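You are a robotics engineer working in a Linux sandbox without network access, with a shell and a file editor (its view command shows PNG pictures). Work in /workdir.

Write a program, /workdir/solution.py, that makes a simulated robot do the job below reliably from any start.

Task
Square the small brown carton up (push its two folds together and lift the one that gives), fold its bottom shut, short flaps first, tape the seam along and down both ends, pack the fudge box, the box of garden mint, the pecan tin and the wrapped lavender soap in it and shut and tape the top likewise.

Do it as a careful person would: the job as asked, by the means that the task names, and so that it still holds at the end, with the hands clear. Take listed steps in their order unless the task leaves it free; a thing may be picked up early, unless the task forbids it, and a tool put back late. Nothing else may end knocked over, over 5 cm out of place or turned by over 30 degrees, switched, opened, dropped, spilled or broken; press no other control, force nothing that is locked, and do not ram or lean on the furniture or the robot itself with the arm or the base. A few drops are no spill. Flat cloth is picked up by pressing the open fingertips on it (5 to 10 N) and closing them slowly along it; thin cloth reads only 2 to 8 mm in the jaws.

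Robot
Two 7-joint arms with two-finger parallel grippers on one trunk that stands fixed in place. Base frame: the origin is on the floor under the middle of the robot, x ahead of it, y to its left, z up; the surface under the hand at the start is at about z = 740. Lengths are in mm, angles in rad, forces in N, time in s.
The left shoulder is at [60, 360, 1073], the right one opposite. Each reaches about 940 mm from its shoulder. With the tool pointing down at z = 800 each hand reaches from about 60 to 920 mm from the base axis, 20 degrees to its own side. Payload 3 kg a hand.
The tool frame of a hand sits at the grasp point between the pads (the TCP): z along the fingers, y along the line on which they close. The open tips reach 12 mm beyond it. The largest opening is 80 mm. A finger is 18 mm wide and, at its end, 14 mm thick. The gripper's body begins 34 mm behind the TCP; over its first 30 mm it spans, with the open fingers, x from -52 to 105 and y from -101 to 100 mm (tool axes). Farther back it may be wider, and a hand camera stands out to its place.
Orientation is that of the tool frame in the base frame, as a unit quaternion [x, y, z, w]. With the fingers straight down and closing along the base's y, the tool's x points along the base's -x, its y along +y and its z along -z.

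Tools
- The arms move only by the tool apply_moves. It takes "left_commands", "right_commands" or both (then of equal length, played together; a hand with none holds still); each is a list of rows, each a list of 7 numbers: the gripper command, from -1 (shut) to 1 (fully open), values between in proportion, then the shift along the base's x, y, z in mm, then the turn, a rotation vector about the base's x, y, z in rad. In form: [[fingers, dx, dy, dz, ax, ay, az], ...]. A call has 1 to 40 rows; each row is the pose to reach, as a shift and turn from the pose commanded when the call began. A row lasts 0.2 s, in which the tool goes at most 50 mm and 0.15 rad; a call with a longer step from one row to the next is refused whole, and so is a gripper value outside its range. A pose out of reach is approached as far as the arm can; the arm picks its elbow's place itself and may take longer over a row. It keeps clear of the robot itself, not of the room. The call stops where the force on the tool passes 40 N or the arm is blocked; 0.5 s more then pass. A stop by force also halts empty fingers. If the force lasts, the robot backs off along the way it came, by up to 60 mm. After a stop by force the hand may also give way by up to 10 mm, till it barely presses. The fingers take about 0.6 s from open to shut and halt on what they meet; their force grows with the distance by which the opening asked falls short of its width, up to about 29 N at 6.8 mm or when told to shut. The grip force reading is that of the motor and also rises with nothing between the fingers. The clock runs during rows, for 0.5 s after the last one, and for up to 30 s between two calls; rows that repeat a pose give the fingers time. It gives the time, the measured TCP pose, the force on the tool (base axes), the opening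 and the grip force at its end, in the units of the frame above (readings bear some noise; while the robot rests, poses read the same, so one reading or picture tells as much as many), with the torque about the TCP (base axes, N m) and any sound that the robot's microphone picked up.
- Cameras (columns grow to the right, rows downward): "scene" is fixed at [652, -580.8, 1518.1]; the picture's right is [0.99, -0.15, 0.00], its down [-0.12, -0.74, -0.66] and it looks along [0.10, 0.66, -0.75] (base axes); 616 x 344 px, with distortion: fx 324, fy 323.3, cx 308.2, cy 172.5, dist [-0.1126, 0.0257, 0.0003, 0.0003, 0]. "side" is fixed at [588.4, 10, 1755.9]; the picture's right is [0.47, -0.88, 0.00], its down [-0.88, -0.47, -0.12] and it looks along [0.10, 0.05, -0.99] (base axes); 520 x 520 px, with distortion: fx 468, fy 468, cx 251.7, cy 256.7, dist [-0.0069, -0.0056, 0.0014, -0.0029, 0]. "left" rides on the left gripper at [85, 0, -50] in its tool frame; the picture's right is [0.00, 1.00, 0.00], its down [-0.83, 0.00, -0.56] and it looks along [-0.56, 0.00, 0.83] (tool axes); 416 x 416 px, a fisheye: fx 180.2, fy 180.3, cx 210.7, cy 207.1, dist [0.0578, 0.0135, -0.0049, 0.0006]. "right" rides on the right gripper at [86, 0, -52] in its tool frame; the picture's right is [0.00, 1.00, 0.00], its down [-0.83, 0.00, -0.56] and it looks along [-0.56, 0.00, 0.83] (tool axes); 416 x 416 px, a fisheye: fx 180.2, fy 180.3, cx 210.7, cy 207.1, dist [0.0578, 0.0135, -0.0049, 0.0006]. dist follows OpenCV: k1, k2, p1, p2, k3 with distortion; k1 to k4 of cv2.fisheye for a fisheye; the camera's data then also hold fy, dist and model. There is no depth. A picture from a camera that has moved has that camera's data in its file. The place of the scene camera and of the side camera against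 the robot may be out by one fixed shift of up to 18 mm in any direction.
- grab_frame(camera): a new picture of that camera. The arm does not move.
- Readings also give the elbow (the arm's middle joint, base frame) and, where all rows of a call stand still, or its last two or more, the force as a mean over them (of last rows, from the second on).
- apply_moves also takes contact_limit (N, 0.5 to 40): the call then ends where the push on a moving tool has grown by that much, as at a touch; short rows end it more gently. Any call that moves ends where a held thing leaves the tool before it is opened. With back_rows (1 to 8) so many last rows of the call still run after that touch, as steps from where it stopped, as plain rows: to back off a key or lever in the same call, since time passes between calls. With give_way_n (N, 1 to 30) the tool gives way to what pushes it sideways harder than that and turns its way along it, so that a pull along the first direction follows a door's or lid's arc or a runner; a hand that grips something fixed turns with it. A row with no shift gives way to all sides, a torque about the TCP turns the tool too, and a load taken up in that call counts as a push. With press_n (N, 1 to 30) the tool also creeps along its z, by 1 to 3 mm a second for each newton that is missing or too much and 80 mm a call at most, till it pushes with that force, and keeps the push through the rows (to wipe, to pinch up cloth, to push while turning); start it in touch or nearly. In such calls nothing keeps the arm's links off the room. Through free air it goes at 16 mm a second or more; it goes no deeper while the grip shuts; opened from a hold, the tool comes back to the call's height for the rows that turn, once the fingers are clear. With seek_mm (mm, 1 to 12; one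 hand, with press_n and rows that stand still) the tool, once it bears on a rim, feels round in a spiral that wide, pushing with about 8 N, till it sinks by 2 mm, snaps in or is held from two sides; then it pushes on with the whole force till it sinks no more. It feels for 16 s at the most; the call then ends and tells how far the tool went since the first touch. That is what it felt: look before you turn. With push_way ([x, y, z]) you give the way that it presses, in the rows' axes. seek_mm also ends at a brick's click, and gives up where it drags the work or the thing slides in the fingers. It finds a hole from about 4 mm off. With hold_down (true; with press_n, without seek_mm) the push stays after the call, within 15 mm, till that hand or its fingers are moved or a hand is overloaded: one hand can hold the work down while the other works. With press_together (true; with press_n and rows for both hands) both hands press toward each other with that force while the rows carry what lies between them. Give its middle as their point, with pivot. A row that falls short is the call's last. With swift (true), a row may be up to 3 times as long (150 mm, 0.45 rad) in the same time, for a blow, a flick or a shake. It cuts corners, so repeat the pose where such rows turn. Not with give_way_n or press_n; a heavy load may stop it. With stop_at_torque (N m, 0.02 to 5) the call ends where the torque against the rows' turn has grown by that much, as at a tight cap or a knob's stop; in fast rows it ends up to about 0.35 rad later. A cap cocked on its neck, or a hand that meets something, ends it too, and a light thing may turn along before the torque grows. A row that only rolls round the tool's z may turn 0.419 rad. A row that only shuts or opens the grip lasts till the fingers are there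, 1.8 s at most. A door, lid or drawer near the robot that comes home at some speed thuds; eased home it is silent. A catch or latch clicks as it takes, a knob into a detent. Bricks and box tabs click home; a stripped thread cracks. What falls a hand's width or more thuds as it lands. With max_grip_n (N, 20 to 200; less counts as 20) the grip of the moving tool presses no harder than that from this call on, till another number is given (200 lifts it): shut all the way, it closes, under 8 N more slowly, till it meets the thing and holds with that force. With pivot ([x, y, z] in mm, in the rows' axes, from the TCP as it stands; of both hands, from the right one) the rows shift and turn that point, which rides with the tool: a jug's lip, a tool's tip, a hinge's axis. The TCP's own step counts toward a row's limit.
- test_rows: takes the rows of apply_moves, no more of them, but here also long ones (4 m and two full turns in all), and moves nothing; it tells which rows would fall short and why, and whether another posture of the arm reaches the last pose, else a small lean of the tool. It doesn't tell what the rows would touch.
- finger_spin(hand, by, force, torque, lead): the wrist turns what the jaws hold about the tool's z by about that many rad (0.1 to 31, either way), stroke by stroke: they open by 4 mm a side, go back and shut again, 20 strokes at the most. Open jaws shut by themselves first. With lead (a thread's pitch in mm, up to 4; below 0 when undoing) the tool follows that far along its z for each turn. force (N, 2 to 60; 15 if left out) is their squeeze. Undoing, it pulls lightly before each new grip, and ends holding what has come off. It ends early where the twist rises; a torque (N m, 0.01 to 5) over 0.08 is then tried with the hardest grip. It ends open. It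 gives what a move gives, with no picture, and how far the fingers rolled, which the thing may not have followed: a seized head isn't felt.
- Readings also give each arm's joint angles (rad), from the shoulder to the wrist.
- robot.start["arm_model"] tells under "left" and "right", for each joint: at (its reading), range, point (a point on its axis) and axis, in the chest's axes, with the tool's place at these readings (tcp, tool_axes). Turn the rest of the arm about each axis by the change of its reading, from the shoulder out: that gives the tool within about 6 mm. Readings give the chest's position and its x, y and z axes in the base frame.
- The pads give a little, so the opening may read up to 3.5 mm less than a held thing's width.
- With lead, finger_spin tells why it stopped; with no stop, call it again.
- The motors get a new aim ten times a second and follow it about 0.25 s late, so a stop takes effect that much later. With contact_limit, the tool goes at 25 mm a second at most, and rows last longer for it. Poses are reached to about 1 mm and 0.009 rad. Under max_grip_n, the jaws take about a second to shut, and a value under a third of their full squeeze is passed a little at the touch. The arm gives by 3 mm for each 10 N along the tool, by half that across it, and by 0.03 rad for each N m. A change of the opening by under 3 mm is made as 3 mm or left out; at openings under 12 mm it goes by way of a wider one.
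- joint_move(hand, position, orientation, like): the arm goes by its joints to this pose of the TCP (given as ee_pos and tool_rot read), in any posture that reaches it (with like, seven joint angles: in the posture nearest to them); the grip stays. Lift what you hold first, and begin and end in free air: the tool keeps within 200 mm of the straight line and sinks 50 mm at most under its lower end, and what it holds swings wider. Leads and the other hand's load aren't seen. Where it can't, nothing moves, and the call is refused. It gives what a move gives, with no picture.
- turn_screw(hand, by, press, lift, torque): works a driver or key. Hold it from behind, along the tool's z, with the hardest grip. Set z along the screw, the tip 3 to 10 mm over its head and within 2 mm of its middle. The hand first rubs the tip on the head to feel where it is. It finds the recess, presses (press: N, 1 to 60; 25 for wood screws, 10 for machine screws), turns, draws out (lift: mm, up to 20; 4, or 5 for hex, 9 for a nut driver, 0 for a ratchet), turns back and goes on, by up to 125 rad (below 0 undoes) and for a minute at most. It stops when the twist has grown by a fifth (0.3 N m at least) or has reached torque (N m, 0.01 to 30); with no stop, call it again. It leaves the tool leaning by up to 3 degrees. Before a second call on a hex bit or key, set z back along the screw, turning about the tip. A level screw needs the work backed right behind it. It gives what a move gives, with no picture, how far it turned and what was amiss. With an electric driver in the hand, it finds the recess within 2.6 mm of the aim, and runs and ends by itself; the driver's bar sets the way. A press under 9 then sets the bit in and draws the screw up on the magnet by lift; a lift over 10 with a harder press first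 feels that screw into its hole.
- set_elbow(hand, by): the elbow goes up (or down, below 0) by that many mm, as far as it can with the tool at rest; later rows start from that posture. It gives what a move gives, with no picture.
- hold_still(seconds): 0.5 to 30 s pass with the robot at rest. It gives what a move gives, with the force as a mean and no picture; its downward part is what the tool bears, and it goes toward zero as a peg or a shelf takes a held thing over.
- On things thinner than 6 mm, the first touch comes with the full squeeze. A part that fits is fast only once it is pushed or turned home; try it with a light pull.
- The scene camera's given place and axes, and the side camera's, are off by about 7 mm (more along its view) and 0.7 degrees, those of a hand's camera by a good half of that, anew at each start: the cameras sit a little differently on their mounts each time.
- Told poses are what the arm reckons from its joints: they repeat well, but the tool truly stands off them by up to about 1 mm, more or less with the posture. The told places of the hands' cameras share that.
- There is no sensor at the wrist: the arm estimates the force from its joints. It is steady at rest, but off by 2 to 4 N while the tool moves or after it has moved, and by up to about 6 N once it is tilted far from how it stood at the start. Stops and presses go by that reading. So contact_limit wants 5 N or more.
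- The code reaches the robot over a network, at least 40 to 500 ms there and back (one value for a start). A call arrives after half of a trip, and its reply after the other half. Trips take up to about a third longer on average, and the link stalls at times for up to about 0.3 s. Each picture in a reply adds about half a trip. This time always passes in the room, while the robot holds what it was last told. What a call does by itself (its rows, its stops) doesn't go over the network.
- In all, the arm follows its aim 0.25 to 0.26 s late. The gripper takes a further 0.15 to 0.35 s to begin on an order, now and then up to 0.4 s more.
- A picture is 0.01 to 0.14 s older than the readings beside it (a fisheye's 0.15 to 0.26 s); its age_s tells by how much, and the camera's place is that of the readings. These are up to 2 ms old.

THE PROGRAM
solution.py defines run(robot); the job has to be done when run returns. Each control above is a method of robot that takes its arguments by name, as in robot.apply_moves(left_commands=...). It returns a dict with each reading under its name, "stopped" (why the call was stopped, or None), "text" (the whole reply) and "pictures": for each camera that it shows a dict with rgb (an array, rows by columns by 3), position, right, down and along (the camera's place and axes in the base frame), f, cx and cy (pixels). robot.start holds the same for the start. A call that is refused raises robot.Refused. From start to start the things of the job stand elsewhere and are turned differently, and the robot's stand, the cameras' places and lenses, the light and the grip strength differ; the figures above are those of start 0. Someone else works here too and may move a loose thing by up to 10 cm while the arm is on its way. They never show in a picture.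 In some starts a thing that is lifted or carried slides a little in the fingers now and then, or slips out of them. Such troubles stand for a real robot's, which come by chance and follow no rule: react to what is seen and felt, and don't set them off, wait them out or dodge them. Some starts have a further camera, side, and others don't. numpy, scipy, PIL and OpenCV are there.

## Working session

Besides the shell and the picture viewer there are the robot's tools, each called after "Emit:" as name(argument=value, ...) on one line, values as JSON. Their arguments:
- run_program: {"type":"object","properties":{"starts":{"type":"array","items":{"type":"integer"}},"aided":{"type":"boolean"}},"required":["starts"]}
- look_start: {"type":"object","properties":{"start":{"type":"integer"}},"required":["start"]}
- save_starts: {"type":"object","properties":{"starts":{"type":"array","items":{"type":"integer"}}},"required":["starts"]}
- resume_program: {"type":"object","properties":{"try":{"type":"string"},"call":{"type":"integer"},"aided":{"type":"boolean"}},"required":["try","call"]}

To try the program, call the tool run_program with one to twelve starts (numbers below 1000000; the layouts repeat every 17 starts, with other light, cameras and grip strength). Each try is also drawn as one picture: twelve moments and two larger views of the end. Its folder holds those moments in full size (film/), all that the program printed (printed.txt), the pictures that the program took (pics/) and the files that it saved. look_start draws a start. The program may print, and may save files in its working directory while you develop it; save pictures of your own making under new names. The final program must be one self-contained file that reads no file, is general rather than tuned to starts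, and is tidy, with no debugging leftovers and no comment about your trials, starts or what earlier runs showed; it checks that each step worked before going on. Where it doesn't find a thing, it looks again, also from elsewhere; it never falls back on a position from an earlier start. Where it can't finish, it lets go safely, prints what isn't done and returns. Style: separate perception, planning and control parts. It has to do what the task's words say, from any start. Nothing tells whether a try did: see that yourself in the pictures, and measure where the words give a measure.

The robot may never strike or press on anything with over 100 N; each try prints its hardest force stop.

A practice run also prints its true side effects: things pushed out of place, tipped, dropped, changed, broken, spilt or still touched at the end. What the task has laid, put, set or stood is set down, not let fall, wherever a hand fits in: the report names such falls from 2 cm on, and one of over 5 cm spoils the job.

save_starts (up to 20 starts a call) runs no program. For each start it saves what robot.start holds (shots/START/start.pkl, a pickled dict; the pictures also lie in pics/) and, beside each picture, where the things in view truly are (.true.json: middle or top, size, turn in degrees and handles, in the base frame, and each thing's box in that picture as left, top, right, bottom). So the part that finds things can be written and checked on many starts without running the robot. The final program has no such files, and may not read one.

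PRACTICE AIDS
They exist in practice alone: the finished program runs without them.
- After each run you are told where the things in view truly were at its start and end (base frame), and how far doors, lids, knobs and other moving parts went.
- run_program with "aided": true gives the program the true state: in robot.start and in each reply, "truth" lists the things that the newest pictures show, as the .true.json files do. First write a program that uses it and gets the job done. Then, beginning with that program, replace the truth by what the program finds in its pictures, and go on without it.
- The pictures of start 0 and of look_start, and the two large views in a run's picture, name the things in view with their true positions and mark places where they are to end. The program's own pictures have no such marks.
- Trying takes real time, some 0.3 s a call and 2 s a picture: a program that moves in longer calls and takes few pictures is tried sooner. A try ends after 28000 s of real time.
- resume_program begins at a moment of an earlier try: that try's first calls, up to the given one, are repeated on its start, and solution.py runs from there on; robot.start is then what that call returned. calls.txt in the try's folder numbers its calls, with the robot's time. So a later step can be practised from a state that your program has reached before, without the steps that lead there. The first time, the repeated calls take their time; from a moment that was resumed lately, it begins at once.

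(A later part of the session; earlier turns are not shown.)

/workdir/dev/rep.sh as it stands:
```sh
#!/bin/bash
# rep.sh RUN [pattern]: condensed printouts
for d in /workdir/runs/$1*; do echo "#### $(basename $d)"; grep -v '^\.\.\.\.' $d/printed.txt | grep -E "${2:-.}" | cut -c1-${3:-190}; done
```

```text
............................................................................................................................................................................................................................................................................................................................................................................................................................................................................................................................................................................................................................................................................................................................................................................................................................................................................................................................................................................................................................................................................................................................................................................................................................................................................................................................................................................................................................................................................................................................................................

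start 20: the program ran to its end; ended at 261 s after 113 calls; force stops 0; side effects: none; picture: runs/085_start20/film.png
truly, at the start (base frame, mm): small brown carton middle [635.0, -11.0, 742.0], turned -65.0 degrees; fudge box middle [609.0, 297.0, 760.0], turned -78.0 degrees; small brown carton inside top [595.0, -30.0, 818.0], turned -65.0 degrees; box of garden mint middle [706.0, 318.0, 764.0], turned -78.0 degrees; pecan tin middle [629.0, 202.0, 763.0], turned -78.0 degrees; wrapped lavender soap middle [722.0, 222.0, 757.0], turned -78.0 degrees; small brown carton front bottom flap middle [555.0, -49.0, 742.0], turned to 0.0 degrees (shut 90.0, open 0.0); small brown carton left bottom flap middle [545.0, -20.0, 748.0], turned to 0.0 degrees (shut 90.0, open 0.0); small brown carton back bottom flap middle [619.0, -184.0, 751.0], turned to 0.0 degrees (shut 90.0, open 0.0); small brown carton left wall middle [622.0, 16.0, 748.0], turned to 2.0 degrees (shut 90.0, open 0.0); small brown carton back wall middle [699.0, -146.0, 751.0], turned to 178.0 degrees (shut 90.0, open 0.0); lid middle [700.0, 610.0, 1010.0], turned 90.0 degrees; wooden gift tray middle [667.0, 263.0, 745.0], turned -78.0 degrees; small brown carton left top flap middle [699.0, 53.0, 748.0], turned to 0.0 degrees (shut 90.0, open 0.0); small brown carton front top flap middle [715.0, 27.0, 742.0], turned to 0.0 degrees (shut 90.0, open 0.0); water bottle middle [700.0, 610.0, 906.0], turned 90.0 degrees
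truly, at the end (base frame, mm): small brown carton middle [585.0, -176.0, 866.0], turned -19.0 degrees; fudge box middle [609.0, 297.0, 760.0], turned -78.0 degrees; small brown carton inside top [610.0, -103.0, 911.0], turned -19.0 degrees; box of garden mint middle [706.0, 318.0, 764.0], turned -78.0 degrees; pecan tin middle [629.0, 202.0, 763.0], turned -78.0 degrees; wrapped lavender soap middle [722.0, 222.0, 757.0], turned -78.0 degrees; small brown carton front bottom flap middle [595.0, -147.0, 940.0], turned to 53.3 degrees (shut 90.0, open 0.0); small brown carton left bottom flap middle [548.0, -83.0, 913.0], turned to 90.8 degrees (shut 90.0, open 0.0); small brown carton back bottom flap middle [632.0, -62.0, 940.0], turned to 53.3 degrees (shut 90.0, open 0.0); small brown carton right bottom flap middle [679.0, -125.0, 913.0], turned to 90.4 degrees (shut 90.0, open 0.0); small brown carton left wall middle [512.0, -69.0, 866.0], turned to 87.4 degrees (shut 90.0, open 0.0); small brown carton back wall middle [642.0, -33.0, 866.0], turned to 92.6 degrees (shut 90.0, open 0.0); lid middle [700.0, 610.0, 1010.0], turned 90.0 degrees; small brown carton front top flap middle [585.0, -175.0, 778.0], turned to 0.8 degrees (shut 90.0, open 0.0); wooden gift tray middle [667.0, 263.0, 745.0], turned -78.0 degrees
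truly, parts that move: small brown carton front bottom flap turns from 90 (shut) to 0 (open) degrees: 0 at the start, -2.6 to 90.3 on the way, 53.3 at the end; small brown carton left bottom flap turns from 90 (shut) to 0 (open) degrees: 0 at the start, 0 to 149.9 on the way, 90.8 at the end; small brown carton back bottom flap turns from 90 (shut) to 0 (open) degrees: 0 at the start, -3.1 to 90.3 on the way, 53.3 at the end; small brown carton left wall turns from 90 (shut) to 0 (open) degrees: 2 at the start, 2 to 135 on the way, 87.4 at the end; small brown carton back wall turns from 90 (shut) to 0 (open) degrees: 178 at the start, 45 to 178 on the way, 92.6 at the end; small brown carton left top flap turns from 90 (shut) to 0 (open) degrees: 0 at the start, 0 to 0 on the way, -0 at the end; small brown carton front top flap turns from 90 (shut) to 0 (open) degrees: 0 at the start, 0 to 1.3 on the way, 0.8 at the end; small brown carton back top flap turns from 90 (shut) to 0 (open) degrees: 0 at the start, 0 to 0.8 on the way, 0.8 at the end
52 t123
  look #59 t149 laps(629,-109,-86) c88 F[99, 98, -6, -3] a0.74 | true laps(628,-108,-85) c87 F[100, 100, -3, -2] 1.2s
  look #69 t169 laps(629,-110,-20) c87 F[98, 97, -3, 1] a0.83 | true laps(628,-109,-20) c87 F[95, 94, -3, 0] 0.7s
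  look #76 t190 laps(630,-111,-20) c87 F[98, 97, 65, 49] a0.68 | true laps(628,-110,-20) c87 F[90, 91, 50, 50] 0.9s
== 4 taping the bottom #76 t190
  gun #81 (708,-382,9) a0.87 err [ 1.5 -0.   0.5] ('', [740.0, 798.0], 0)
  gun #88 (708,-381,8) a0.78 err [1.7 0.7 0.4] ('', [740.0, 798.0], 0)
    #92 tape gun in hand [-30.9  17.8  -1.1] w22.1 
DROP in move row 6 of 12 at [ 767.6 -332.5 1013.5] -> None
Starting the step anew: dropped.
  gun #104 None err None ([667.0, -413.0, 767.0], [727.0, 808.0], 176)
  gun #106 None err None ([667.0, -413.0, 767.0], [727.0, 808.0], 176)
  gun #108 None err None ([667.0, -413.0, 767.0], [727.0, 808.0], 176)
  gun #110 None err None ([667.0, -413.0, 767.0], [727.0, 808.0], 176)
FAILED the tape gun is not to be seen
............................................................................................................................................................................................................................................................................................................................................................................................................................................................................................................................................................................................................................................................................................................................................................................................................................................................................................................................................................................................................................................................................................................................................................................................................................................................................................................................................................................................................................................................................................................................................................

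start 21: the program ran to its end; ended at 402 s after 168 calls; force stops 0; side effects: none; picture: runs/085_start21/film.png
truly, at the start (base frame, mm): small brown carton middle [592.0, -70.0, 742.0], turned -62.0 degrees; fudge box middle [626.0, 228.0, 760.0], turned -81.0 degrees; small brown carton inside top [553.0, -91.0, 818.0], turned -62.0 degrees; box of garden mint middle [724.0, 244.0, 764.0], turned -81.0 degrees; pecan tin middle [641.0, 133.0, 763.0], turned -81.0 degrees; wrapped lavender soap middle [735.0, 148.0, 757.0], turned -81.0 degrees; small brown carton back bottom flap middle [585.0, -244.0, 751.0], turned to 0.0 degrees (shut 90.0, open 0.0); small brown carton back wall middle [663.0, -202.0, 751.0], turned to 178.0 degrees (shut 90.0, open 0.0); small brown carton right bottom flap middle [602.0, -269.0, 744.0], turned to -0.0 degrees (shut 90.0, open 0.0); small brown carton front bottom flap middle [514.0, -112.0, 742.0], turned to 0.0 degrees (shut 90.0, open 0.0); small brown carton left bottom flap middle [503.0, -83.0, 748.0], turned to 0.0 degrees (shut 90.0, open 0.0); wooden gift tray middle [682.0, 192.0, 745.0], turned -81.0 degrees; small brown carton left wall middle [578.0, -43.0, 748.0], turned to 2.0 degrees (shut 90.0, open 0.0); small brown carton back top flap middle [741.0, -160.0, 751.0], turned to 0.0 degrees (shut 90.0, open 0.0); small brown carton front top flap middle [671.0, -28.0, 742.0], turned to 0.0 degrees (shut 90.0, open 0.0); small brown carton left top flap middle [653.0, -3.0, 748.0], turned to 0.0 degrees (shut 90.0, open 0.0)
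truly, at the end (base frame, mm): small brown carton middle [788.0, -240.0, 866.0], turned 14.0 degrees; fudge box middle [626.0, 228.0, 760.0], turned -81.0 degrees; small brown carton inside top [769.0, -166.0, 911.0], turned 14.0 degrees; box of garden mint middle [724.0, 244.0, 764.0], turned -81.0 degrees; pecan tin middle [641.0, 133.0, 763.0], turned -81.0 degrees; wrapped lavender soap middle [735.0, 148.0, 757.0], turned -81.0 degrees; small brown carton front bottom flap middle [778.0, -203.0, 917.0], turned to 90.3 degrees (shut 90.0, open 0.0); small brown carton right bottom flap middle [839.0, -147.0, 913.0], turned to 90.9 degrees (shut 90.0, open 0.0); small brown carton back bottom flap middle [766.0, -126.0, 917.0], turned to 90.3 degrees (shut 90.0, open 0.0); small brown carton left bottom flap middle [706.0, -183.0, 913.0], turned to 90.3 degrees (shut 90.0, open 0.0); small brown carton right wall middle [876.0, -139.0, 866.0], turned to 87.4 degrees (shut 90.0, open 0.0); small brown carton left wall middle [669.0, -190.0, 866.0], turned to 87.4 degrees (shut 90.0, open 0.0); small brown carton back wall middle [757.0, -89.0, 866.0], turned to 92.6 degrees (shut 90.0, open 0.0); small brown carton front top flap middle [788.0, -240.0, 778.0], turned to 0.7 degrees (shut 90.0, open 0.0); carton leaflet middle [987.0, -193.0, 873.0], turned -96.0 degrees; small brown carton left top flap middle [670.0, -190.0, 782.0], turned to 1.5 degrees (shut 90.0, open 0.0)
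truly, parts that move: small brown carton back bottom flap turns from 90 (shut) to 0 (open) degrees: 0 at the start, -6.2 to 90.3 on the way, 90.3 at the end; small brown carton back wall turns from 90 (shut) to 0 (open) degrees: 178 at the start, 45 to 178 on the way, 92.6 at the end; small brown carton right bottom flap turns from 90 (shut) to 0 (open) degrees: -0 at the start, -0 to 150.5 on the way, 90.9 at the end; small brown carton front bottom flap turns from 90 (shut) to 0 (open) degrees: 0 at the start, -6.5 to 90.3 on the way, 90.3 at the end; small brown carton left bottom flap turns from 90 (shut) to 0 (open) degrees: 0 at the start, 0 to 150.2 on the way, 90.3 at the end; small brown carton left wall turns from 90 (shut) to 0 (open) degrees: 2 at the start, 2 to 135 on the way, 87.4 at the end; small brown carton back top flap turns from 90 (shut) to 0 (open) degrees: 0 at the start, -1.1 to 1.2 on the way, 1.1 at the end; small brown carton front top flap turns from 90 (shut) to 0 (open) degrees: 0 at the start, 0 to 1.4 on the way, 0.7 at the end
e arm would meet the other arm; sh
Starting the step anew: a hand could not reach its place.
    #157 withdraw:1508 F[-1  1  1][ 0  1 -2] w79.8,80.2  left hand out of reach, approached as far as the arm can: row 3 (row 3: the arm would meet the other arm; shor
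    #158 withdraw:1509 F[0 1 2][ 0  1 -2] w79.8,80.2  left hand out of reach, approached as far as the arm can: row 1 (row 1: the arm would meet the other arm; shor
  gun #164 (665,-504,0) a0.93 err [-1.3  1.4  0.4] ('', [740.0, 798.0], 0)
    #165 views_from:1433 F[-1  0  1][ 0  0 -2] w79.8,80.2 stopped in row 24 (left hand): the arm was blocked (arm near the other arm); the commanded left hand out of reach, approached as far as the arm can: row 24 (row 24: the arm would meet the other arm; sh right hand out of reach, approached as far as the arm can: row 24 (row 24: the arm would meet the other arm; s
FAILED stopped in row 24 (left hand): the arm was blocked (arm near the other arm); the commanded pose is now the measured one
............................................................................................................................................................................................................................................................................................................................................................................................................................................................................................................................................................................................................................................................................................................................................................................................................................................................................................................................................................................................................................................................................................................................................................................................................................................................................................................................................................................................................................................................................................................................................................

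start 22: the program ran to its end; ended at 343 s after 147 calls; force stops 0; side effects: none; picture: runs/085_start22/film.png
truly, at the start (base frame, mm): small brown carton middle [612.0, -3.0, 742.0], turned -59.0 degrees; fudge box middle [712.0, 317.0, 760.0], turned 138.0 degrees; small brown carton inside top [573.0, -26.0, 818.0], turned -59.0 degrees; box of garden mint middle [644.0, 243.0, 764.0], turned 138.0 degrees; pecan tin middle [640.0, 382.0, 763.0], turned 138.0 degrees; wrapped lavender soap middle [576.0, 312.0, 757.0], turned 138.0 degrees; small brown carton left bottom flap middle [523.0, -20.0, 748.0], turned to 0.0 degrees (shut 90.0, open 0.0); small brown carton front bottom flap middle [535.0, -48.0, 742.0], turned to 0.0 degrees (shut 90.0, open 0.0); small brown carton left wall middle [596.0, 23.0, 748.0], turned to 2.0 degrees (shut 90.0, open 0.0); small brown carton back bottom flap middle [612.0, -177.0, 751.0], turned to 0.0 degrees (shut 90.0, open 0.0); small brown carton back wall middle [688.0, -131.0, 751.0], turned to 178.0 degrees (shut 90.0, open 0.0); small brown carton left top flap middle [669.0, 67.0, 748.0], turned to 0.0 degrees (shut 90.0, open 0.0); wooden gift tray middle [645.0, 310.0, 745.0], turned 138.0 degrees; small brown carton front top flap middle [688.0, 43.0, 742.0], turned to 0.0 degrees (shut 90.0, open 0.0); lid middle [650.0, 660.0, 1010.0], turned 90.0 degrees; small brown carton back top flap middle [765.0, -86.0, 751.0], turned to 0.0 degrees (shut 90.0, open 0.0)
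truly, at the end (base frame, mm): small brown carton middle [594.0, -152.0, 866.0], turned -19.0 degrees; fudge box middle [712.0, 317.0, 760.0], turned 138.0 degrees; small brown carton inside top [619.0, -79.0, 911.0], turned -19.0 degrees; box of garden mint middle [644.0, 243.0, 764.0], turned 138.0 degrees; pecan tin middle [640.0, 382.0, 763.0], turned 138.0 degrees; wrapped lavender soap middle [576.0, 312.0, 757.0], turned 138.0 degrees; small brown carton front bottom flap middle [606.0, -116.0, 917.0], turned to 90.3 degrees (shut 90.0, open 0.0); small brown carton back bottom flap middle [637.0, -45.0, 917.0], turned to 90.3 degrees (shut 90.0, open 0.0); small brown carton left bottom flap middle [556.0, -60.0, 913.0], turned to 90.7 degrees (shut 90.0, open 0.0); small brown carton right bottom flap middle [687.0, -101.0, 913.0], turned to 90.7 degrees (shut 90.0, open 0.0); small brown carton back wall middle [649.0, -9.0, 866.0], turned to 92.4 degrees (shut 90.0, open 0.0); small brown carton left wall middle [521.0, -46.0, 866.0], turned to 87.6 degrees (shut 90.0, open 0.0); small brown carton right wall middle [723.0, -115.0, 866.0], turned to 87.6 degrees (shut 90.0, open 0.0); small brown carton front top flap middle [594.0, -152.0, 778.0], turned to 0.6 degrees (shut 90.0, open 0.0); small brown carton left top flap middle [521.0, -46.0, 782.0], turned to 0.0 degrees (shut 90.0, open 0.0); small brown carton back top flap middle [649.0, -10.0, 778.0], turned to 1.9 degrees (shut 90.0, open 0.0)
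truly, parts that move: small brown carton left bottom flap turns from 90 (shut) to 0 (open) degrees: 0 at the start, 0 to 149.9 on the way, 90.7 at the end; small brown carton front bottom flap turns from 90 (shut) to 0 (open) degrees: 0 at the start, -5.6 to 90.3 on the way, 90.3 at the end; small brown carton left wall turns from 90 (shut) to 0 (open) degrees: 2 at the start, 2 to 135 on the way, 87.6 at the end; small brown carton back bottom flap turns from 90 (shut) to 0 (open) degrees: 0 at the start, -5.6 to 90.4 on the way, 90.3 at the end; small brown carton back wall turns from 90 (shut) to 0 (open) degrees: 178 at the start, 45 to 178 on the way, 92.4 at the end; small brown carton left top flap turns from 90 (shut) to 0 (open) degrees: 0 at the start, 0 to 0 on the way, 0 at the end; small brown carton front top flap turns from 90 (shut) to 0 (open) degrees: 0 at the start, 0 to 1.5 on the way, 0.6 at the end; small brown carton back top flap turns from 90 (shut) to 0 (open) degrees: 0 at the start, -0.7 to 1.9 on the way, 1.9 at the end
 w79.4,22.5  heard: rip, rip
    #109 move:2097 F[-2  1 11][ 4 -6  5] w39.9,22.5  heard: rip, rip, rip, rip, rip
    #110 move:2097 F[-1  0 12][ 0 -5 -1] w39.9,22.0  heard: rip, rip
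    YAW line 26 [1.7 2.9 1.5] [ 4. -2.  9.] [-7. -2. -2.]
    #113 move:2097 F[ 5 -2  9][-5 -4 -1] w39.2,22.0  heard: rip, rip
    #114 move:2097 F[ 4 -1  9][ 2 -6 -3] w39.3,22.0  heard: snap
    YAW line 19 [-0.2  4.5  1.8] [ 0.  1. -1.] [ 3. -5. -3.]
DROP in tape_seam row 8 of 21 at [ 666.9 -374.3  877.9] -> ([695.0, -346.0, 769.0], -54.0, 0, [[625.0, -281.0, 769.0]])
Starting the step anew: dropped.
  gun #127 (693,-345,-54) a0.91 err [-1.8  0.8  0.3] ('', [740.0, 798.0], 0)
    #131 tape gun in hand [-46.6  16.8  -2.7] w22.0 
  gun #139 (697,-354,4) a0.81 err [-1.4  1.1 -0.6] ('', [740.0, 798.0], 0)
  TAPE #142 [1.0, 1.0, 1.0] laps(622,-83,-19) c89 F[99, 98, 89, 89] a0.59
  look #145 t338 laps(620,-82,-19) c87 F[99, 98, 89, 89] a0.67 | true laps(622,-80,-19) c88 F[91, 91, 90, 90] 0.3s
== end #147 t343
............................................................................................................................................................................................................................................................................................................................................................................................................................................................................................................................................................................................................................................................................................................................................................................................................................................................................................................................................................................................................................................................................................................................................................................................................................................................................................................................................................................................................................................................................................................................................................

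start 24: the program ran to its end; ended at 299 s after 125 calls; force stops 0; side effects: none; picture: runs/085_start24/film.png
truly, at the start (base frame, mm): small brown carton middle [591.0, -99.0, 742.0], turned -65.0 degrees; fudge box middle [601.0, 230.0, 760.0], turned -68.0 degrees; small brown carton inside top [550.0, -118.0, 818.0], turned -65.0 degrees; box of garden mint middle [694.0, 267.0, 764.0], turned -68.0 degrees; pecan tin middle [638.0, 140.0, 763.0], turned -68.0 degrees; wrapped lavender soap middle [726.0, 176.0, 757.0], turned -68.0 degrees; small brown carton back bottom flap middle [573.0, -272.0, 751.0], turned to 0.0 degrees (shut 90.0, open 0.0); small brown carton back wall middle [654.0, -235.0, 751.0], turned to 178.0 degrees (shut 90.0, open 0.0); small brown carton front bottom flap middle [510.0, -136.0, 742.0], turned to 0.0 degrees (shut 90.0, open 0.0); small brown carton left bottom flap middle [501.0, -107.0, 748.0], turned to 0.0 degrees (shut 90.0, open 0.0); small brown carton left wall middle [578.0, -72.0, 748.0], turned to 2.0 degrees (shut 90.0, open 0.0); lid middle [650.0, 560.0, 1010.0], turned 90.0 degrees; small brown carton back top flap middle [734.0, -198.0, 751.0], turned to 0.0 degrees (shut 90.0, open 0.0); wooden gift tray middle [665.0, 207.0, 745.0], turned -68.0 degrees; small brown carton front top flap middle [672.0, -62.0, 742.0], turned to 0.0 degrees (shut 90.0, open 0.0); small brown carton left top flap middle [655.0, -36.0, 748.0], turned to 0.0 degrees (shut 90.0, open 0.0)
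truly, at the end (base frame, mm): small brown carton middle [593.0, -202.0, 866.0], turned -19.0 degrees; fudge box middle [601.0, 230.0, 760.0], turned -68.0 degrees; small brown carton inside top [618.0, -129.0, 911.0], turned -19.0 degrees; box of garden mint middle [694.0, 267.0, 764.0], turned -68.0 degrees; pecan tin middle [638.0, 140.0, 763.0], turned -68.0 degrees; wrapped lavender soap middle [726.0, 176.0, 757.0], turned -68.0 degrees; small brown carton front bottom flap middle [605.0, -166.0, 917.0], turned to 90.2 degrees (shut 90.0, open 0.0); small brown carton left bottom flap middle [555.0, -110.0, 913.0], turned to 90.7 degrees (shut 90.0, open 0.0); small brown carton back bottom flap middle [636.0, -95.0, 917.0], turned to 90.3 degrees (shut 90.0, open 0.0); small brown carton right bottom flap middle [686.0, -151.0, 913.0], turned to 90.7 degrees (shut 90.0, open 0.0); lid middle [650.0, 560.0, 1010.0], turned 90.0 degrees; small brown carton left wall middle [520.0, -96.0, 866.0], turned to 87.5 degrees (shut 90.0, open 0.0); small brown carton right wall middle [722.0, -164.0, 866.0], turned to 87.5 degrees (shut 90.0, open 0.0); small brown carton back wall middle [648.0, -58.0, 866.0], turned to 92.5 degrees (shut 90.0, open 0.0); water bottle middle [650.0, 560.0, 906.0], turned 90.0 degrees; small brown carton front top flap middle [594.0, -201.0, 778.0], turned to 1.0 degrees (shut 90.0, open 0.0)
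truly, parts that move: small brown carton back bottom flap turns from 90 (shut) to 0 (open) degrees: 0 at the start, -6.1 to 90.3 on the way, 90.3 at the end; small brown carton back wall turns from 90 (shut) to 0 (open) degrees: 178 at the start, 45 to 178 on the way, 92.5 at the end; small brown carton front bottom flap turns from 90 (shut) to 0 (open) degrees: 0 at the start, -5.7 to 90.3 on the way, 90.2 at the end; small brown carton left bottom flap turns from 90 (shut) to 0 (open) degrees: 0 at the start, 0 to 149.8 on the way, 90.7 at the end; small brown carton left wall turns from 90 (shut) to 0 (open) degrees: 2 at the start, 2 to 135 on the way, 87.5 at the end; small brown carton back top flap turns from 90 (shut) to 0 (open) degrees: 0 at the start, -1.2 to 1.8 on the way, 1.8 at the end; small brown carton front top flap turns from 90 (shut) to 0 (open) degrees: 0 at the start, 0 to 1.3 on the way, 1 at the end; small brown carton left top flap turns from 90 (shut) to 0 (open) degrees: 0 at the start, 0 to 0 on the way, 0 at the end
p
    #95 move:2097 F[ 1 -1 15][ 5 -2  2] w78.0,23.2  heard: rip, rip
    #99 move:2097 F[-2  0 14][ 0 -1  4] w39.8,23.5  heard: rip, rip, rip, rip, rip
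    #100 move:2097 F[ 0 -1 14][-4  2 -1] w39.8,22.1  heard: rip, rip
    YAW line 26 [2.  1.6 0.6] [ 5. -3. 12.] [-6.  2. -2.]
    #103 move:2097 F[ 5 -3 12][-8  2  1] w39.3,22.1  heard: rip, rip
    #104 tape gun in hand [-34.7  16.9  -3.2] w22.1 SLID
    #104 move:2097 F[ 3 -2 13][1 0 1] w39.3,22.1  heard: snap
    YAW line 19 [0.1 3.  0.7] [ 1. -0. -2.] [-0. -0.  2.]
DROP in tape_seam row 10 of 10 at [ 610.  -517.1  962. ] -> ([653.0, -534.0, 902.0], -21.0, 90, [[606.0, -516.0, 983.0]])
Starting the step anew: dropped.
  gun #116 None err None ([856.0, -565.0, 789.0], [676.0, 903.0], 90)
  gun #118 None err None ([856.0, -565.0, 789.0], [676.0, 903.0], 90)
  gun #120 None err None ([856.0, -565.0, 789.0], [676.0, 903.0], 90)
  gun #122 None err None ([856.0, -565.0, 789.0], [676.0, 903.0], 90)
FAILED the tape gun is not to be seen
............................................................................................................................................................................................................................................................................................................................................................................................................................................................................................................................................................................................................................................................................................................................................................................................................................................................................................................................................................................................................................................................................................................................................................................................................................................................................................................................................................................................................................................................................................................................................................

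start 27: the program ran to its end; ended at 352 s after 146 calls; force stops 1, the hardest at 40 N; side effects: none; picture: runs/085_start27/film.png
truly, at the start (base frame, mm): small brown carton middle [616.0, -111.0, 742.0], turned -98.0 degrees; fudge box middle [689.0, 176.0, 760.0], turned 115.0 degrees; small brown carton inside top [572.0, -105.0, 818.0], turned -98.0 degrees; box of garden mint middle [599.0, 133.0, 764.0], turned 115.0 degrees; pecan tin middle [648.0, 263.0, 763.0], turned 115.0 degrees; wrapped lavender soap middle [562.0, 223.0, 757.0], turned 115.0 degrees; small brown carton back wall middle [596.0, -259.0, 751.0], turned to 178.0 degrees (shut 90.0, open 0.0); small brown carton back top flap middle [684.0, -271.0, 751.0], turned to 0.0 degrees (shut 90.0, open 0.0); lid middle [650.0, 560.0, 1010.0], turned 90.0 degrees; small brown carton back bottom flap middle [508.0, -247.0, 751.0], turned to 0.0 degrees (shut 90.0, open 0.0); blue tape gun middle [684.0, -480.0, 769.0], turned -1.0 degrees; water bottle middle [650.0, 560.0, 906.0], turned 90.0 degrees; wooden gift tray middle [625.0, 195.0, 745.0], turned 115.0 degrees; small brown carton front top flap middle [704.0, -123.0, 742.0], turned to 0.0 degrees (shut 90.0, open 0.0); small brown carton left wall middle [620.0, -81.0, 748.0], turned to 2.0 degrees (shut 90.0, open 0.0); small brown carton left top flap middle [705.0, -92.0, 748.0], turned to 0.0 degrees (shut 90.0, open 0.0)
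truly, at the end (base frame, mm): small brown carton middle [593.0, -205.0, 866.0], turned -19.0 degrees; fudge box middle [689.0, 176.0, 760.0], turned 115.0 degrees; small brown carton inside top [619.0, -132.0, 911.0], turned -19.0 degrees; box of garden mint middle [599.0, 133.0, 764.0], turned 115.0 degrees; pecan tin middle [648.0, 263.0, 763.0], turned 115.0 degrees; wrapped lavender soap middle [562.0, 223.0, 757.0], turned 115.0 degrees; small brown carton front bottom flap middle [606.0, -169.0, 917.0], turned to 90.2 degrees (shut 90.0, open 0.0); small brown carton back bottom flap middle [637.0, -98.0, 917.0], turned to 90.3 degrees (shut 90.0, open 0.0); small brown carton left bottom flap middle [556.0, -112.0, 913.0], turned to 90.7 degrees (shut 90.0, open 0.0); small brown carton right bottom flap middle [687.0, -154.0, 913.0], turned to 91.1 degrees (shut 90.0, open 0.0); small brown carton back wall middle [650.0, -62.0, 866.0], turned to 92.6 degrees (shut 90.0, open 0.0); small brown carton left wall middle [521.0, -98.0, 866.0], turned to 87.4 degrees (shut 90.0, open 0.0); small brown carton right wall middle [723.0, -168.0, 866.0], turned to 87.4 degrees (shut 90.0, open 0.0); small brown carton front top flap middle [593.0, -204.0, 778.0], turned to 0.9 degrees (shut 90.0, open 0.0); small brown carton back top flap middle [650.0, -63.0, 778.0], turned to 1.7 degrees (shut 90.0, open 0.0); small brown carton left top flap middle [521.0, -98.0, 782.0], turned to 0.0 degrees (shut 90.0, open 0.0)
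truly, parts that move: small brown carton back wall turns from 90 (shut) to 0 (open) degrees: 178 at the start, 45 to 178 on the way, 92.6 at the end; small brown carton back top flap turns from 90 (shut) to 0 (open) degrees: 0 at the start, -0.6 to 1.7 on the way, 1.7 at the end; small brown carton back bottom flap turns from 90 (shut) to 0 (open) degrees: 0 at the start, -6.3 to 90.3 on the way, 90.3 at the end; small brown carton front top flap turns from 90 (shut) to 0 (open) degrees: 0 at the start, 0 to 1.4 on the way, 0.9 at the end; small brown carton left wall turns from 90 (shut) to 0 (open) degrees: 2 at the start, 2 to 135 on the way, 87.4 at the end; small brown carton left top flap turns from 90 (shut) to 0 (open) degrees: 0 at the start, 0 to 0 on the way, 0 at the end; small brown carton left bottom flap turns from 90 (shut) to 0 (open) degrees: 0 at the start, 0 to 150 on the way, 90.7 at the end; small brown carton front bottom flap turns from 90 (shut) to 0 (open) degrees: 0 at the start, -6.6 to 90.3 on the way, 90.2 at the end
109 tape gun in hand [-34.1  16.9  -2.5] w22.0 SLID
    #109 move:2097 F[-2  2 14][-3  3 -3] w39.9,22.0  heard: rip
    #111 move:2097 F[ 3  0 13][-8  4 -4] w39.5,22.0  heard: rip
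    YAW line 26 [1.8 1.3 1.2] [ 3. -0. 13.] [-8.  4. -4.]
    #112 move:2097 F[ 4 -1 12][-6  4 -3] w39.5,22.0  heard: rip, rip
    #113 move:2097 F[ 3  0 13][ 0  1 -6] w39.5,22.0  heard: snap
    YAW line 19 [0.8 3.2 1.2] [ 1. -0.  2.] [-1.  2. -5.]
DROP in tape_seam row 9 of 21 at [ 651.1 -498.7  871.5] -> ([677.0, -480.0, 769.0], -47.0, 0, [[601.0, -423.0, 769.0]])
Starting the step anew: dropped.
  gun #126 (678,-480,-47) a0.91 err [1.4 0.1 0.1] ('', [740.0, 798.0], 0)
    #130 tape gun in hand [-43.8  17.   -1.9] w22.0 
  gun #138 (685,-482,-0) a0.91 err [ 0.5 -1.1 -0.1] ('', [740.0, 798.0], 0)
  TAPE #141 [1.0, 1.0, 1.0] laps(622,-132,-19) c88 F[101, 101, 90, 90] a0.63
  look #144 t348 laps(623,-134,-19) c87 F[101, 101, 89, 89] a0.71 | true laps(622,-133,-19) c87 F[91, 91, 90, 90] 0.3s
== end #146 t352
............................................................................................................................................................................................................................................................................................................................................................................................................................................................................................................................................................................................................................................................................................................................................................................................................................................................................................................................................................................................................................................................................................................................................................................................................................................................................................................................................................................................................................................................................................................................................................

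start 30: the program ran to its end; ended at 377 s after 163 calls; force stops 0; side effects: none; picture: runs/085_start30/film.png
truly, at the start (base frame, mm): fudge box middle [572.0, 120.0, 760.0], turned -10.0 degrees; small brown carton inside top [700.0, -105.0, 818.0], turned -118.0 degrees; box of garden mint middle [590.0, 218.0, 764.0], turned -10.0 degrees; pecan tin middle [667.0, 102.0, 763.0], turned -10.0 degrees; wrapped lavender soap middle [684.0, 196.0, 757.0], turned -10.0 degrees; wooden gift tray middle [625.0, 161.0, 745.0], turned -10.0 degrees; lid middle [700.0, 510.0, 1010.0], turned 90.0 degrees; small brown carton back bottom flap middle [591.0, -217.0, 751.0], turned to 0.0 degrees (shut 90.0, open 0.0); small brown carton right bottom flap middle [580.0, -246.0, 744.0], turned to -0.0 degrees (shut 90.0, open 0.0); water bottle middle [700.0, 510.0, 906.0], turned 90.0 degrees; small brown carton back wall middle [670.0, -259.0, 751.0], turned to 178.0 degrees (shut 90.0, open 0.0); small brown carton right wall middle [655.0, -285.0, 744.0], turned to 2.0 degrees (shut 90.0, open 0.0); small brown carton front bottom flap middle [660.0, -85.0, 742.0], turned to 0.0 degrees (shut 90.0, open 0.0); small brown carton left bottom flap middle [678.0, -60.0, 748.0], turned to 0.0 degrees (shut 90.0, open 0.0); fish oil capsule middle [420.0, 513.0, 810.0], turned 2.0 degrees; small brown carton back top flap middle [748.0, -300.0, 751.0], turned to 0.0 degrees (shut 90.0, open 0.0)
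truly, at the end (base frame, mm): small brown carton middle [591.0, -215.0, 866.0], turned -19.0 degrees; fudge box middle [572.0, 120.0, 760.0], turned -10.0 degrees; small brown carton inside top [616.0, -143.0, 911.0], turned -19.0 degrees; box of garden mint middle [590.0, 218.0, 764.0], turned -10.0 degrees; pecan tin middle [667.0, 102.0, 763.0], turned -10.0 degrees; wrapped lavender soap middle [684.0, 196.0, 757.0], turned -10.0 degrees; small brown carton front bottom flap middle [603.0, -179.0, 917.0], turned to 90.2 degrees (shut 90.0, open 0.0); small brown carton back bottom flap middle [635.0, -108.0, 917.0], turned to 90.3 degrees (shut 90.0, open 0.0); small brown carton left bottom flap middle [554.0, -123.0, 913.0], turned to 90.4 degrees (shut 90.0, open 0.0); small brown carton right bottom flap middle [685.0, -164.0, 913.0], turned to 90.5 degrees (shut 90.0, open 0.0); small brown carton back wall middle [647.0, -72.0, 866.0], turned to 92.6 degrees (shut 90.0, open 0.0); small brown carton left wall middle [518.0, -109.0, 866.0], turned to 87.4 degrees (shut 90.0, open 0.0); small brown carton right wall middle [720.0, -178.0, 866.0], turned to 87.4 degrees (shut 90.0, open 0.0); small brown carton front top flap middle [591.0, -214.0, 778.0], turned to 1.1 degrees (shut 90.0, open 0.0); small brown carton back top flap middle [647.0, -73.0, 778.0], turned to 1.5 degrees (shut 90.0, open 0.0); small brown carton left top flap middle [518.0, -109.0, 782.0], turned to 0.0 degrees (shut 90.0, open 0.0)
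truly, parts that move: small brown carton back bottom flap turns from 90 (shut) to 0 (open) degrees: 0 at the start, -1.5 to 90.3 on the way, 90.3 at the end; small brown carton right bottom flap turns from 90 (shut) to 0 (open) degrees: -0 at the start, -0 to 149.6 on the way, 90.5 at the end; small brown carton back wall turns from 90 (shut) to 0 (open) degrees: 178 at the start, 45 to 178 on the way, 92.6 at the end; small brown carton right wall turns from 90 (shut) to 0 (open) degrees: 2 at the start, 2 to 135 on the way, 87.4 at the end; small brown carton front bottom flap turns from 90 (shut) to 0 (open) degrees: 0 at the start, -1.5 to 90.2 on the way, 90.2 at the end; small brown carton left bottom flap turns from 90 (shut) to 0 (open) degrees: 0 at the start, 0 to 149.5 on the way, 90.4 at the end; small brown carton back top flap turns from 90 (shut) to 0 (open) degrees: 0 at the start, -1.4 to 1.5 on the way, 1.5 at the end; small brown carton right top flap turns from 90 (shut) to 0 (open) degrees: -0 at the start, -0 to -0 on the way, 0 at the end
 -1.]
    #136 tape gun in hand [-32.5  19.7  -2.2] w22.9 SLID
    #136 move:2097 F[-3 -2 11][ 8  1 -2] w79.0,22.9  heard: rip
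    #137 move:2097 F[-2 -3 10][7 0 1] w79.0,23.2  heard: rip, rip
    #141 move:2097 F[-1  0 13][1 1 6] w40.0,23.1  heard: rip, rip, rip, rip, rip
    #142 tape gun in hand [-34.9  16.9  -1.9] w22.1 SLID
    #142 move:2097 F[-2  1 14][ 0  1 -1] w40.0,22.1  heard: rip
    #144 move:2097 F[ 4 -3 11][-6  2 -2] w39.9,22.1  heard: rip
    YAW line 26 [ 3.  -1.9  0.3] [ 4. -3. 11.] [-6.  2. -2.]
    #145 move:2097 F[ 3 -2 12][-4  1  0] w39.8,22.1  heard: rip, rip
    #146 move:2097 F[ 2 -1 12][ 1  3 -3] w39.8,22.1  heard: snap
    YAW line 19 [ 1.4 -0.2  0.3] [-0. -1. -0.] [-1.  4. -1.]
  gun #157 (736,-526,6) a0.93 err [-0.4  1.4  0.8] ('', [740.0, 798.0], 0)
  TAPE #160 [1.0, 1.0, 1.0] laps(620,-142,-19) c87 F[97, 96, 90, 90] a0.75
  look #163 t376 laps(620,-142,-19) c88 F[97, 96, 90, 90] a0.74 | true laps(619,-144,-19) c87 F[90, 90, 90, 90] 0.3s
== end #163 t376
............................................................................................................................................................................................................................................................................................................................................................................................................................................................................................................................................................................................................................................................................................................................................................................................................................................................................................................................................................................................................................................................................................................................................................................................................................................................................................................................................................................................................................................................................................................................................................
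```

```bash
cd /workdir; dev/rep.sh 085 'FAIL|anew|TAPE|== end|Trace|Error|YAW|DROP in|  gun #|stopped' 150 | grep -v "err \[.*798.0\], 0)$" | cut -c1-140
```

```text
#### 085_start18
DROP in move row 2 of 12 at [ 745.6 -528.3  979.1] -> ([742.0, -528.0, 881.0], 159.0, 90, [[744.0, -529.0, 976.0]])
Starting the step anew: dropped.
  gun #102 (768,-573,160) a0.55 err [ 0.5 -0.5 -0.7] ('', [676.0, 903.0], 90)
  gun #113 (800,-490,140) a0.57 err [-1.9  1.9 -1.6] ('', [676.0, 903.0], 90)
  gun #118 (802,-493,141) a0.61 err [-0.1 -0.6 -1.4] ('', [676.0, 903.0], 90)
    #137 come_down_on:1791 F[2 2 0][-2  0  0] w79.8,0.0 stopped in row 4 (right hand): the force on the tool changed by as much as was asked
  TAPE #165 [0.05, 0.0, 0.0] laps(669,-166,-21) c88 F[100, 98, 90, 90] a0.65
    YAW line 5 [-0.4  0.7  0.4] [ 1.  1. 12.] [-4. -1. -4.]
    YAW line 26 [2.3 1.4 0.9] [ 4. -0. 12.] [-14.   3.  -4.]
    YAW line 19 [0.9 2.3 1. ] [2. 3. 1.] [-5.  2. -5.]
  TAPE #208 [1.0, 1.0, 1.0] laps(670,-163,-20) c88 F[99, 98, 90, 90] a0.75
== end #212 t460
#### 085_start19
    YAW line 5 [-1.6  1.3  0.5] [-2.  1. 15.] [ 4.  3. -3.]
    YAW line 26 [1.8 1.5 1.5] [ 3. -1. 15.] [-6.  5. -5.]
    YAW line 19 [0.4 3.1 1.6] [0. 2. 2.] [ 2.  2. -5.]
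DROP in tape_seam row 1 of 10 at [ 459.6 -264.1 1103.7] -> None
Starting the step anew: dropped.
  gun #116 None err None ([831.0, -300.0, 769.0], [740.0, 798.0], 0)
  TAPE #154 [0.0, 0.0, 0.0] laps(634,-138,-11) c80 F[100, 95, 90, 90] a-0.01
  TAPE #187 [1.0, 1.0, 1.0] laps(667,-49,18) c88 F[100, 95, 90, 90] a0.72
== end #191 t513
#### 085_start20
DROP in move row 6 of 12 at [ 767.6 -332.5 1013.5] -> None
Starting the step anew: dropped.
  gun #104 None err None ([667.0, -413.0, 767.0], [727.0, 808.0], 176)
  gun #106 None err None ([667.0, -413.0, 767.0], [727.0, 808.0], 176)
  gun #108 None err None ([667.0, -413.0, 767.0], [727.0, 808.0], 176)
  gun #110 None err None ([667.0, -413.0, 767.0], [727.0, 808.0], 176)
FAILED the tape gun is not to be seen
#### 085_start21
    YAW line 5 [ 0.4 -0.3  0.6] [-2.  2. 15.] [ 1. -2. -7.]
    YAW line 26 [ 1.7 -0.3  0.9] [ 3. -2. 15.] [-5.  2. -6.]
DROP in move row 3 of 8 at [ 404.8  -44.9 1095.4] -> ([641.0, -248.0, 769.0], 115.0, 0, [[696.0, -326.0, 769.0]])
Starting the step anew: dropped.
  gun #115 None err None ([641.0, -248.0, 769.0], [740.0, 798.0], 0)
    #125 come_down_on:1791 F[0 1 1][1 0 0] w79.8,0.0 stopped in row 4 (right hand): the force on the tool changed by as much as was asked; t
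  TAPE #148 [0.1, 1.0, 0.0] laps(592,-119,-28) c86 F[102, 101, 90, 90] a0.04
Starting the step anew: a hand could not reach its place.
    #165 views_from:1433 F[-1  0  1][ 0  0 -2] w79.8,80.2 stopped in row 24 (left hand): the arm was blocked (arm near the other arm); the c
FAILED stopped in row 24 (left hand): the arm was blocked (arm near the other arm); the commanded pose is now the measured one
#### 085_start22
    YAW line 5 [-1.1  2.5  0.8] [-0.  2. 12.] [ 2. -7. -3.]
    YAW line 26 [1.7 2.9 1.5] [ 4. -2.  9.] [-7. -2. -2.]
    YAW line 19 [-0.2  4.5  1.8] [ 0.  1. -1.] [ 3. -5. -3.]
DROP in tape_seam row 8 of 21 at [ 666.9 -374.3  877.9] -> ([695.0, -346.0, 769.0], -54.0, 0, [[625.0, -281.0, 769.0]])
Starting the step anew: dropped.
  TAPE #142 [1.0, 1.0, 1.0] laps(622,-83,-19) c89 F[99, 98, 89, 89] a0.59
== end #147 t343
#### 085_start24
    YAW line 5 [-1.5  1.7 -0.6] [ 1. -1. 15.] [ 0. -1. -1.]
    YAW line 26 [2.  1.6 0.6] [ 5. -3. 12.] [-6.  2. -2.]
    YAW line 19 [0.1 3.  0.7] [ 1. -0. -2.] [-0. -0.  2.]
DROP in tape_seam row 10 of 10 at [ 610.  -517.1  962. ] -> ([653.0, -534.0, 902.0], -21.0, 90, [[606.0, -516.0, 983.0]])
Starting the step anew: dropped.
  gun #116 None err None ([856.0, -565.0, 789.0], [676.0, 903.0], 90)
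  gun #118 None err None ([856.0, -565.0, 789.0], [676.0, 903.0], 90)
  gun #120 None err None ([856.0, -565.0, 789.0], [676.0, 903.0], 90)
  gun #122 None err None ([856.0, -565.0, 789.0], [676.0, 903.0], 90)
FAILED the tape gun is not to be seen
#### 085_start27
    #22 push_folds:1569 F[ 1  0 -1][-1  2  2] w0.0,0.0 stopped in row 8 (right hand): the force on the tool passed its limit at 40 N (the re
Starting the step anew: stopped in row 8 (right hand): the force on the tool passed its limit at 40 N (the readings are from after the stop)
    YAW line 5 [-0.6  1.   0.4] [ 0.  2. 10.] [ 0.  2. -4.]
    YAW line 26 [1.8 1.3 1.2] [ 3. -0. 13.] [-8.  4. -4.]
    YAW line 19 [0.8 3.2 1.2] [ 1. -0.  2.] [-1.  2. -5.]
DROP in tape_seam row 9 of 21 at [ 651.1 -498.7  871.5] -> ([677.0, -480.0, 769.0], -47.0, 0, [[601.0, -423.0, 769.0]])
Starting the step anew: dropped.
  TAPE #141 [1.0, 1.0, 1.0] laps(622,-132,-19) c88 F[101, 101, 90, 90] a0.63
== end #146 t352
#### 085_start30
DROP in tape_seam row 20 of 21 at [ 701.3 -547.2  952.2] -> ([708.0, -504.0, 769.0], -44.0, 0, [[628.0, -452.0, 769.0]])
Starting the step anew: dropped.
  TAPE #117 [0.05, 0.0, 0.0] laps(618,-144,-20) c87 F[97, 96, 90, 90] a0.67
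    YAW line 5 [ 0.8 -2.2 -0.4] [-3. -2. 11.] [ 1.  1. -1.]
    YAW line 26 [ 3.  -1.9  0.3] [ 4. -3. 11.] [-6.  2. -2.]
    YAW line 19 [ 1.4 -0.2  0.3] [-0. -1. -0.] [-1.  4. -1.]
  TAPE #160 [1.0, 1.0, 1.0] laps(620,-142,-19) c87 F[97, 96, 90, 90] a0.75
== end #163 t376
```

```bash
cd /workdir; wc -l src/*.py; ls runs | tail -20; cat dev/mk.py; cat dev/rep.sh
```

```text
  111 src/a_base.py
  241 src/b_models.py
  390 src/c_perception.py
  479 src/d_planning.py
  165 src/e_control.py
  562 src/f_job.py
 1948 total
079_start8
080_start12
081_start16
082_start1
082_start10
082_start12
082_start14
082_start16
082_start5
082_start8
083_start8
084_start8
085_start18
085_start19
085_start20
085_start21
085_start22
085_start24
085_start27
085_start30
"""mk.py [last=N] [truth=1] [from=RUN:CALL] [loud=N] [extra=file] | final"""
import sys,glob,pickle,base64
a=dict(x.split('=') for x in sys.argv[1:] if '=' in x)
src=''.join(open(f).read() for f in sorted(glob.glob('/workdir/src/[a-z]_*.py')))
if 'final' not in sys.argv:
    state=None; first=0; call=0
    if 'from' in a:
        r,call=a['from'].split(':'); S=pickle.load(open(glob.glob(f'/workdir/runs/{r}*/states.pkl')[0],'rb')); call=int(call); first,s=S[call]; state=base64.b64encode(pickle.dumps(s)).decode()
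    src+="\nUSE_TRUTH=%s; FIRST=%s; LAST=%s; LOUD=%s; CALL0=%d\nSTATE=%r\n"%(a.get('truth',0),a.get('first',first),a.get('last',99),a.get('loud',22),call,state)+open('/workdir/dev/hook.py').read()
    if 'extra' in a: src+=open(a['extra']).read()
compile(src,'s','exec'); open('/workdir/solution.py','w').write(src)
#!/bin/bash
# rep.sh RUN [pattern]: condensed printouts
for d in /workdir/runs/$1*; do echo "#### $(basename $d)"; grep -v '^\.\.\.\.' $d/printed.txt | grep -E "${2:-.}" | cut -c1-${3:-190}; done
```

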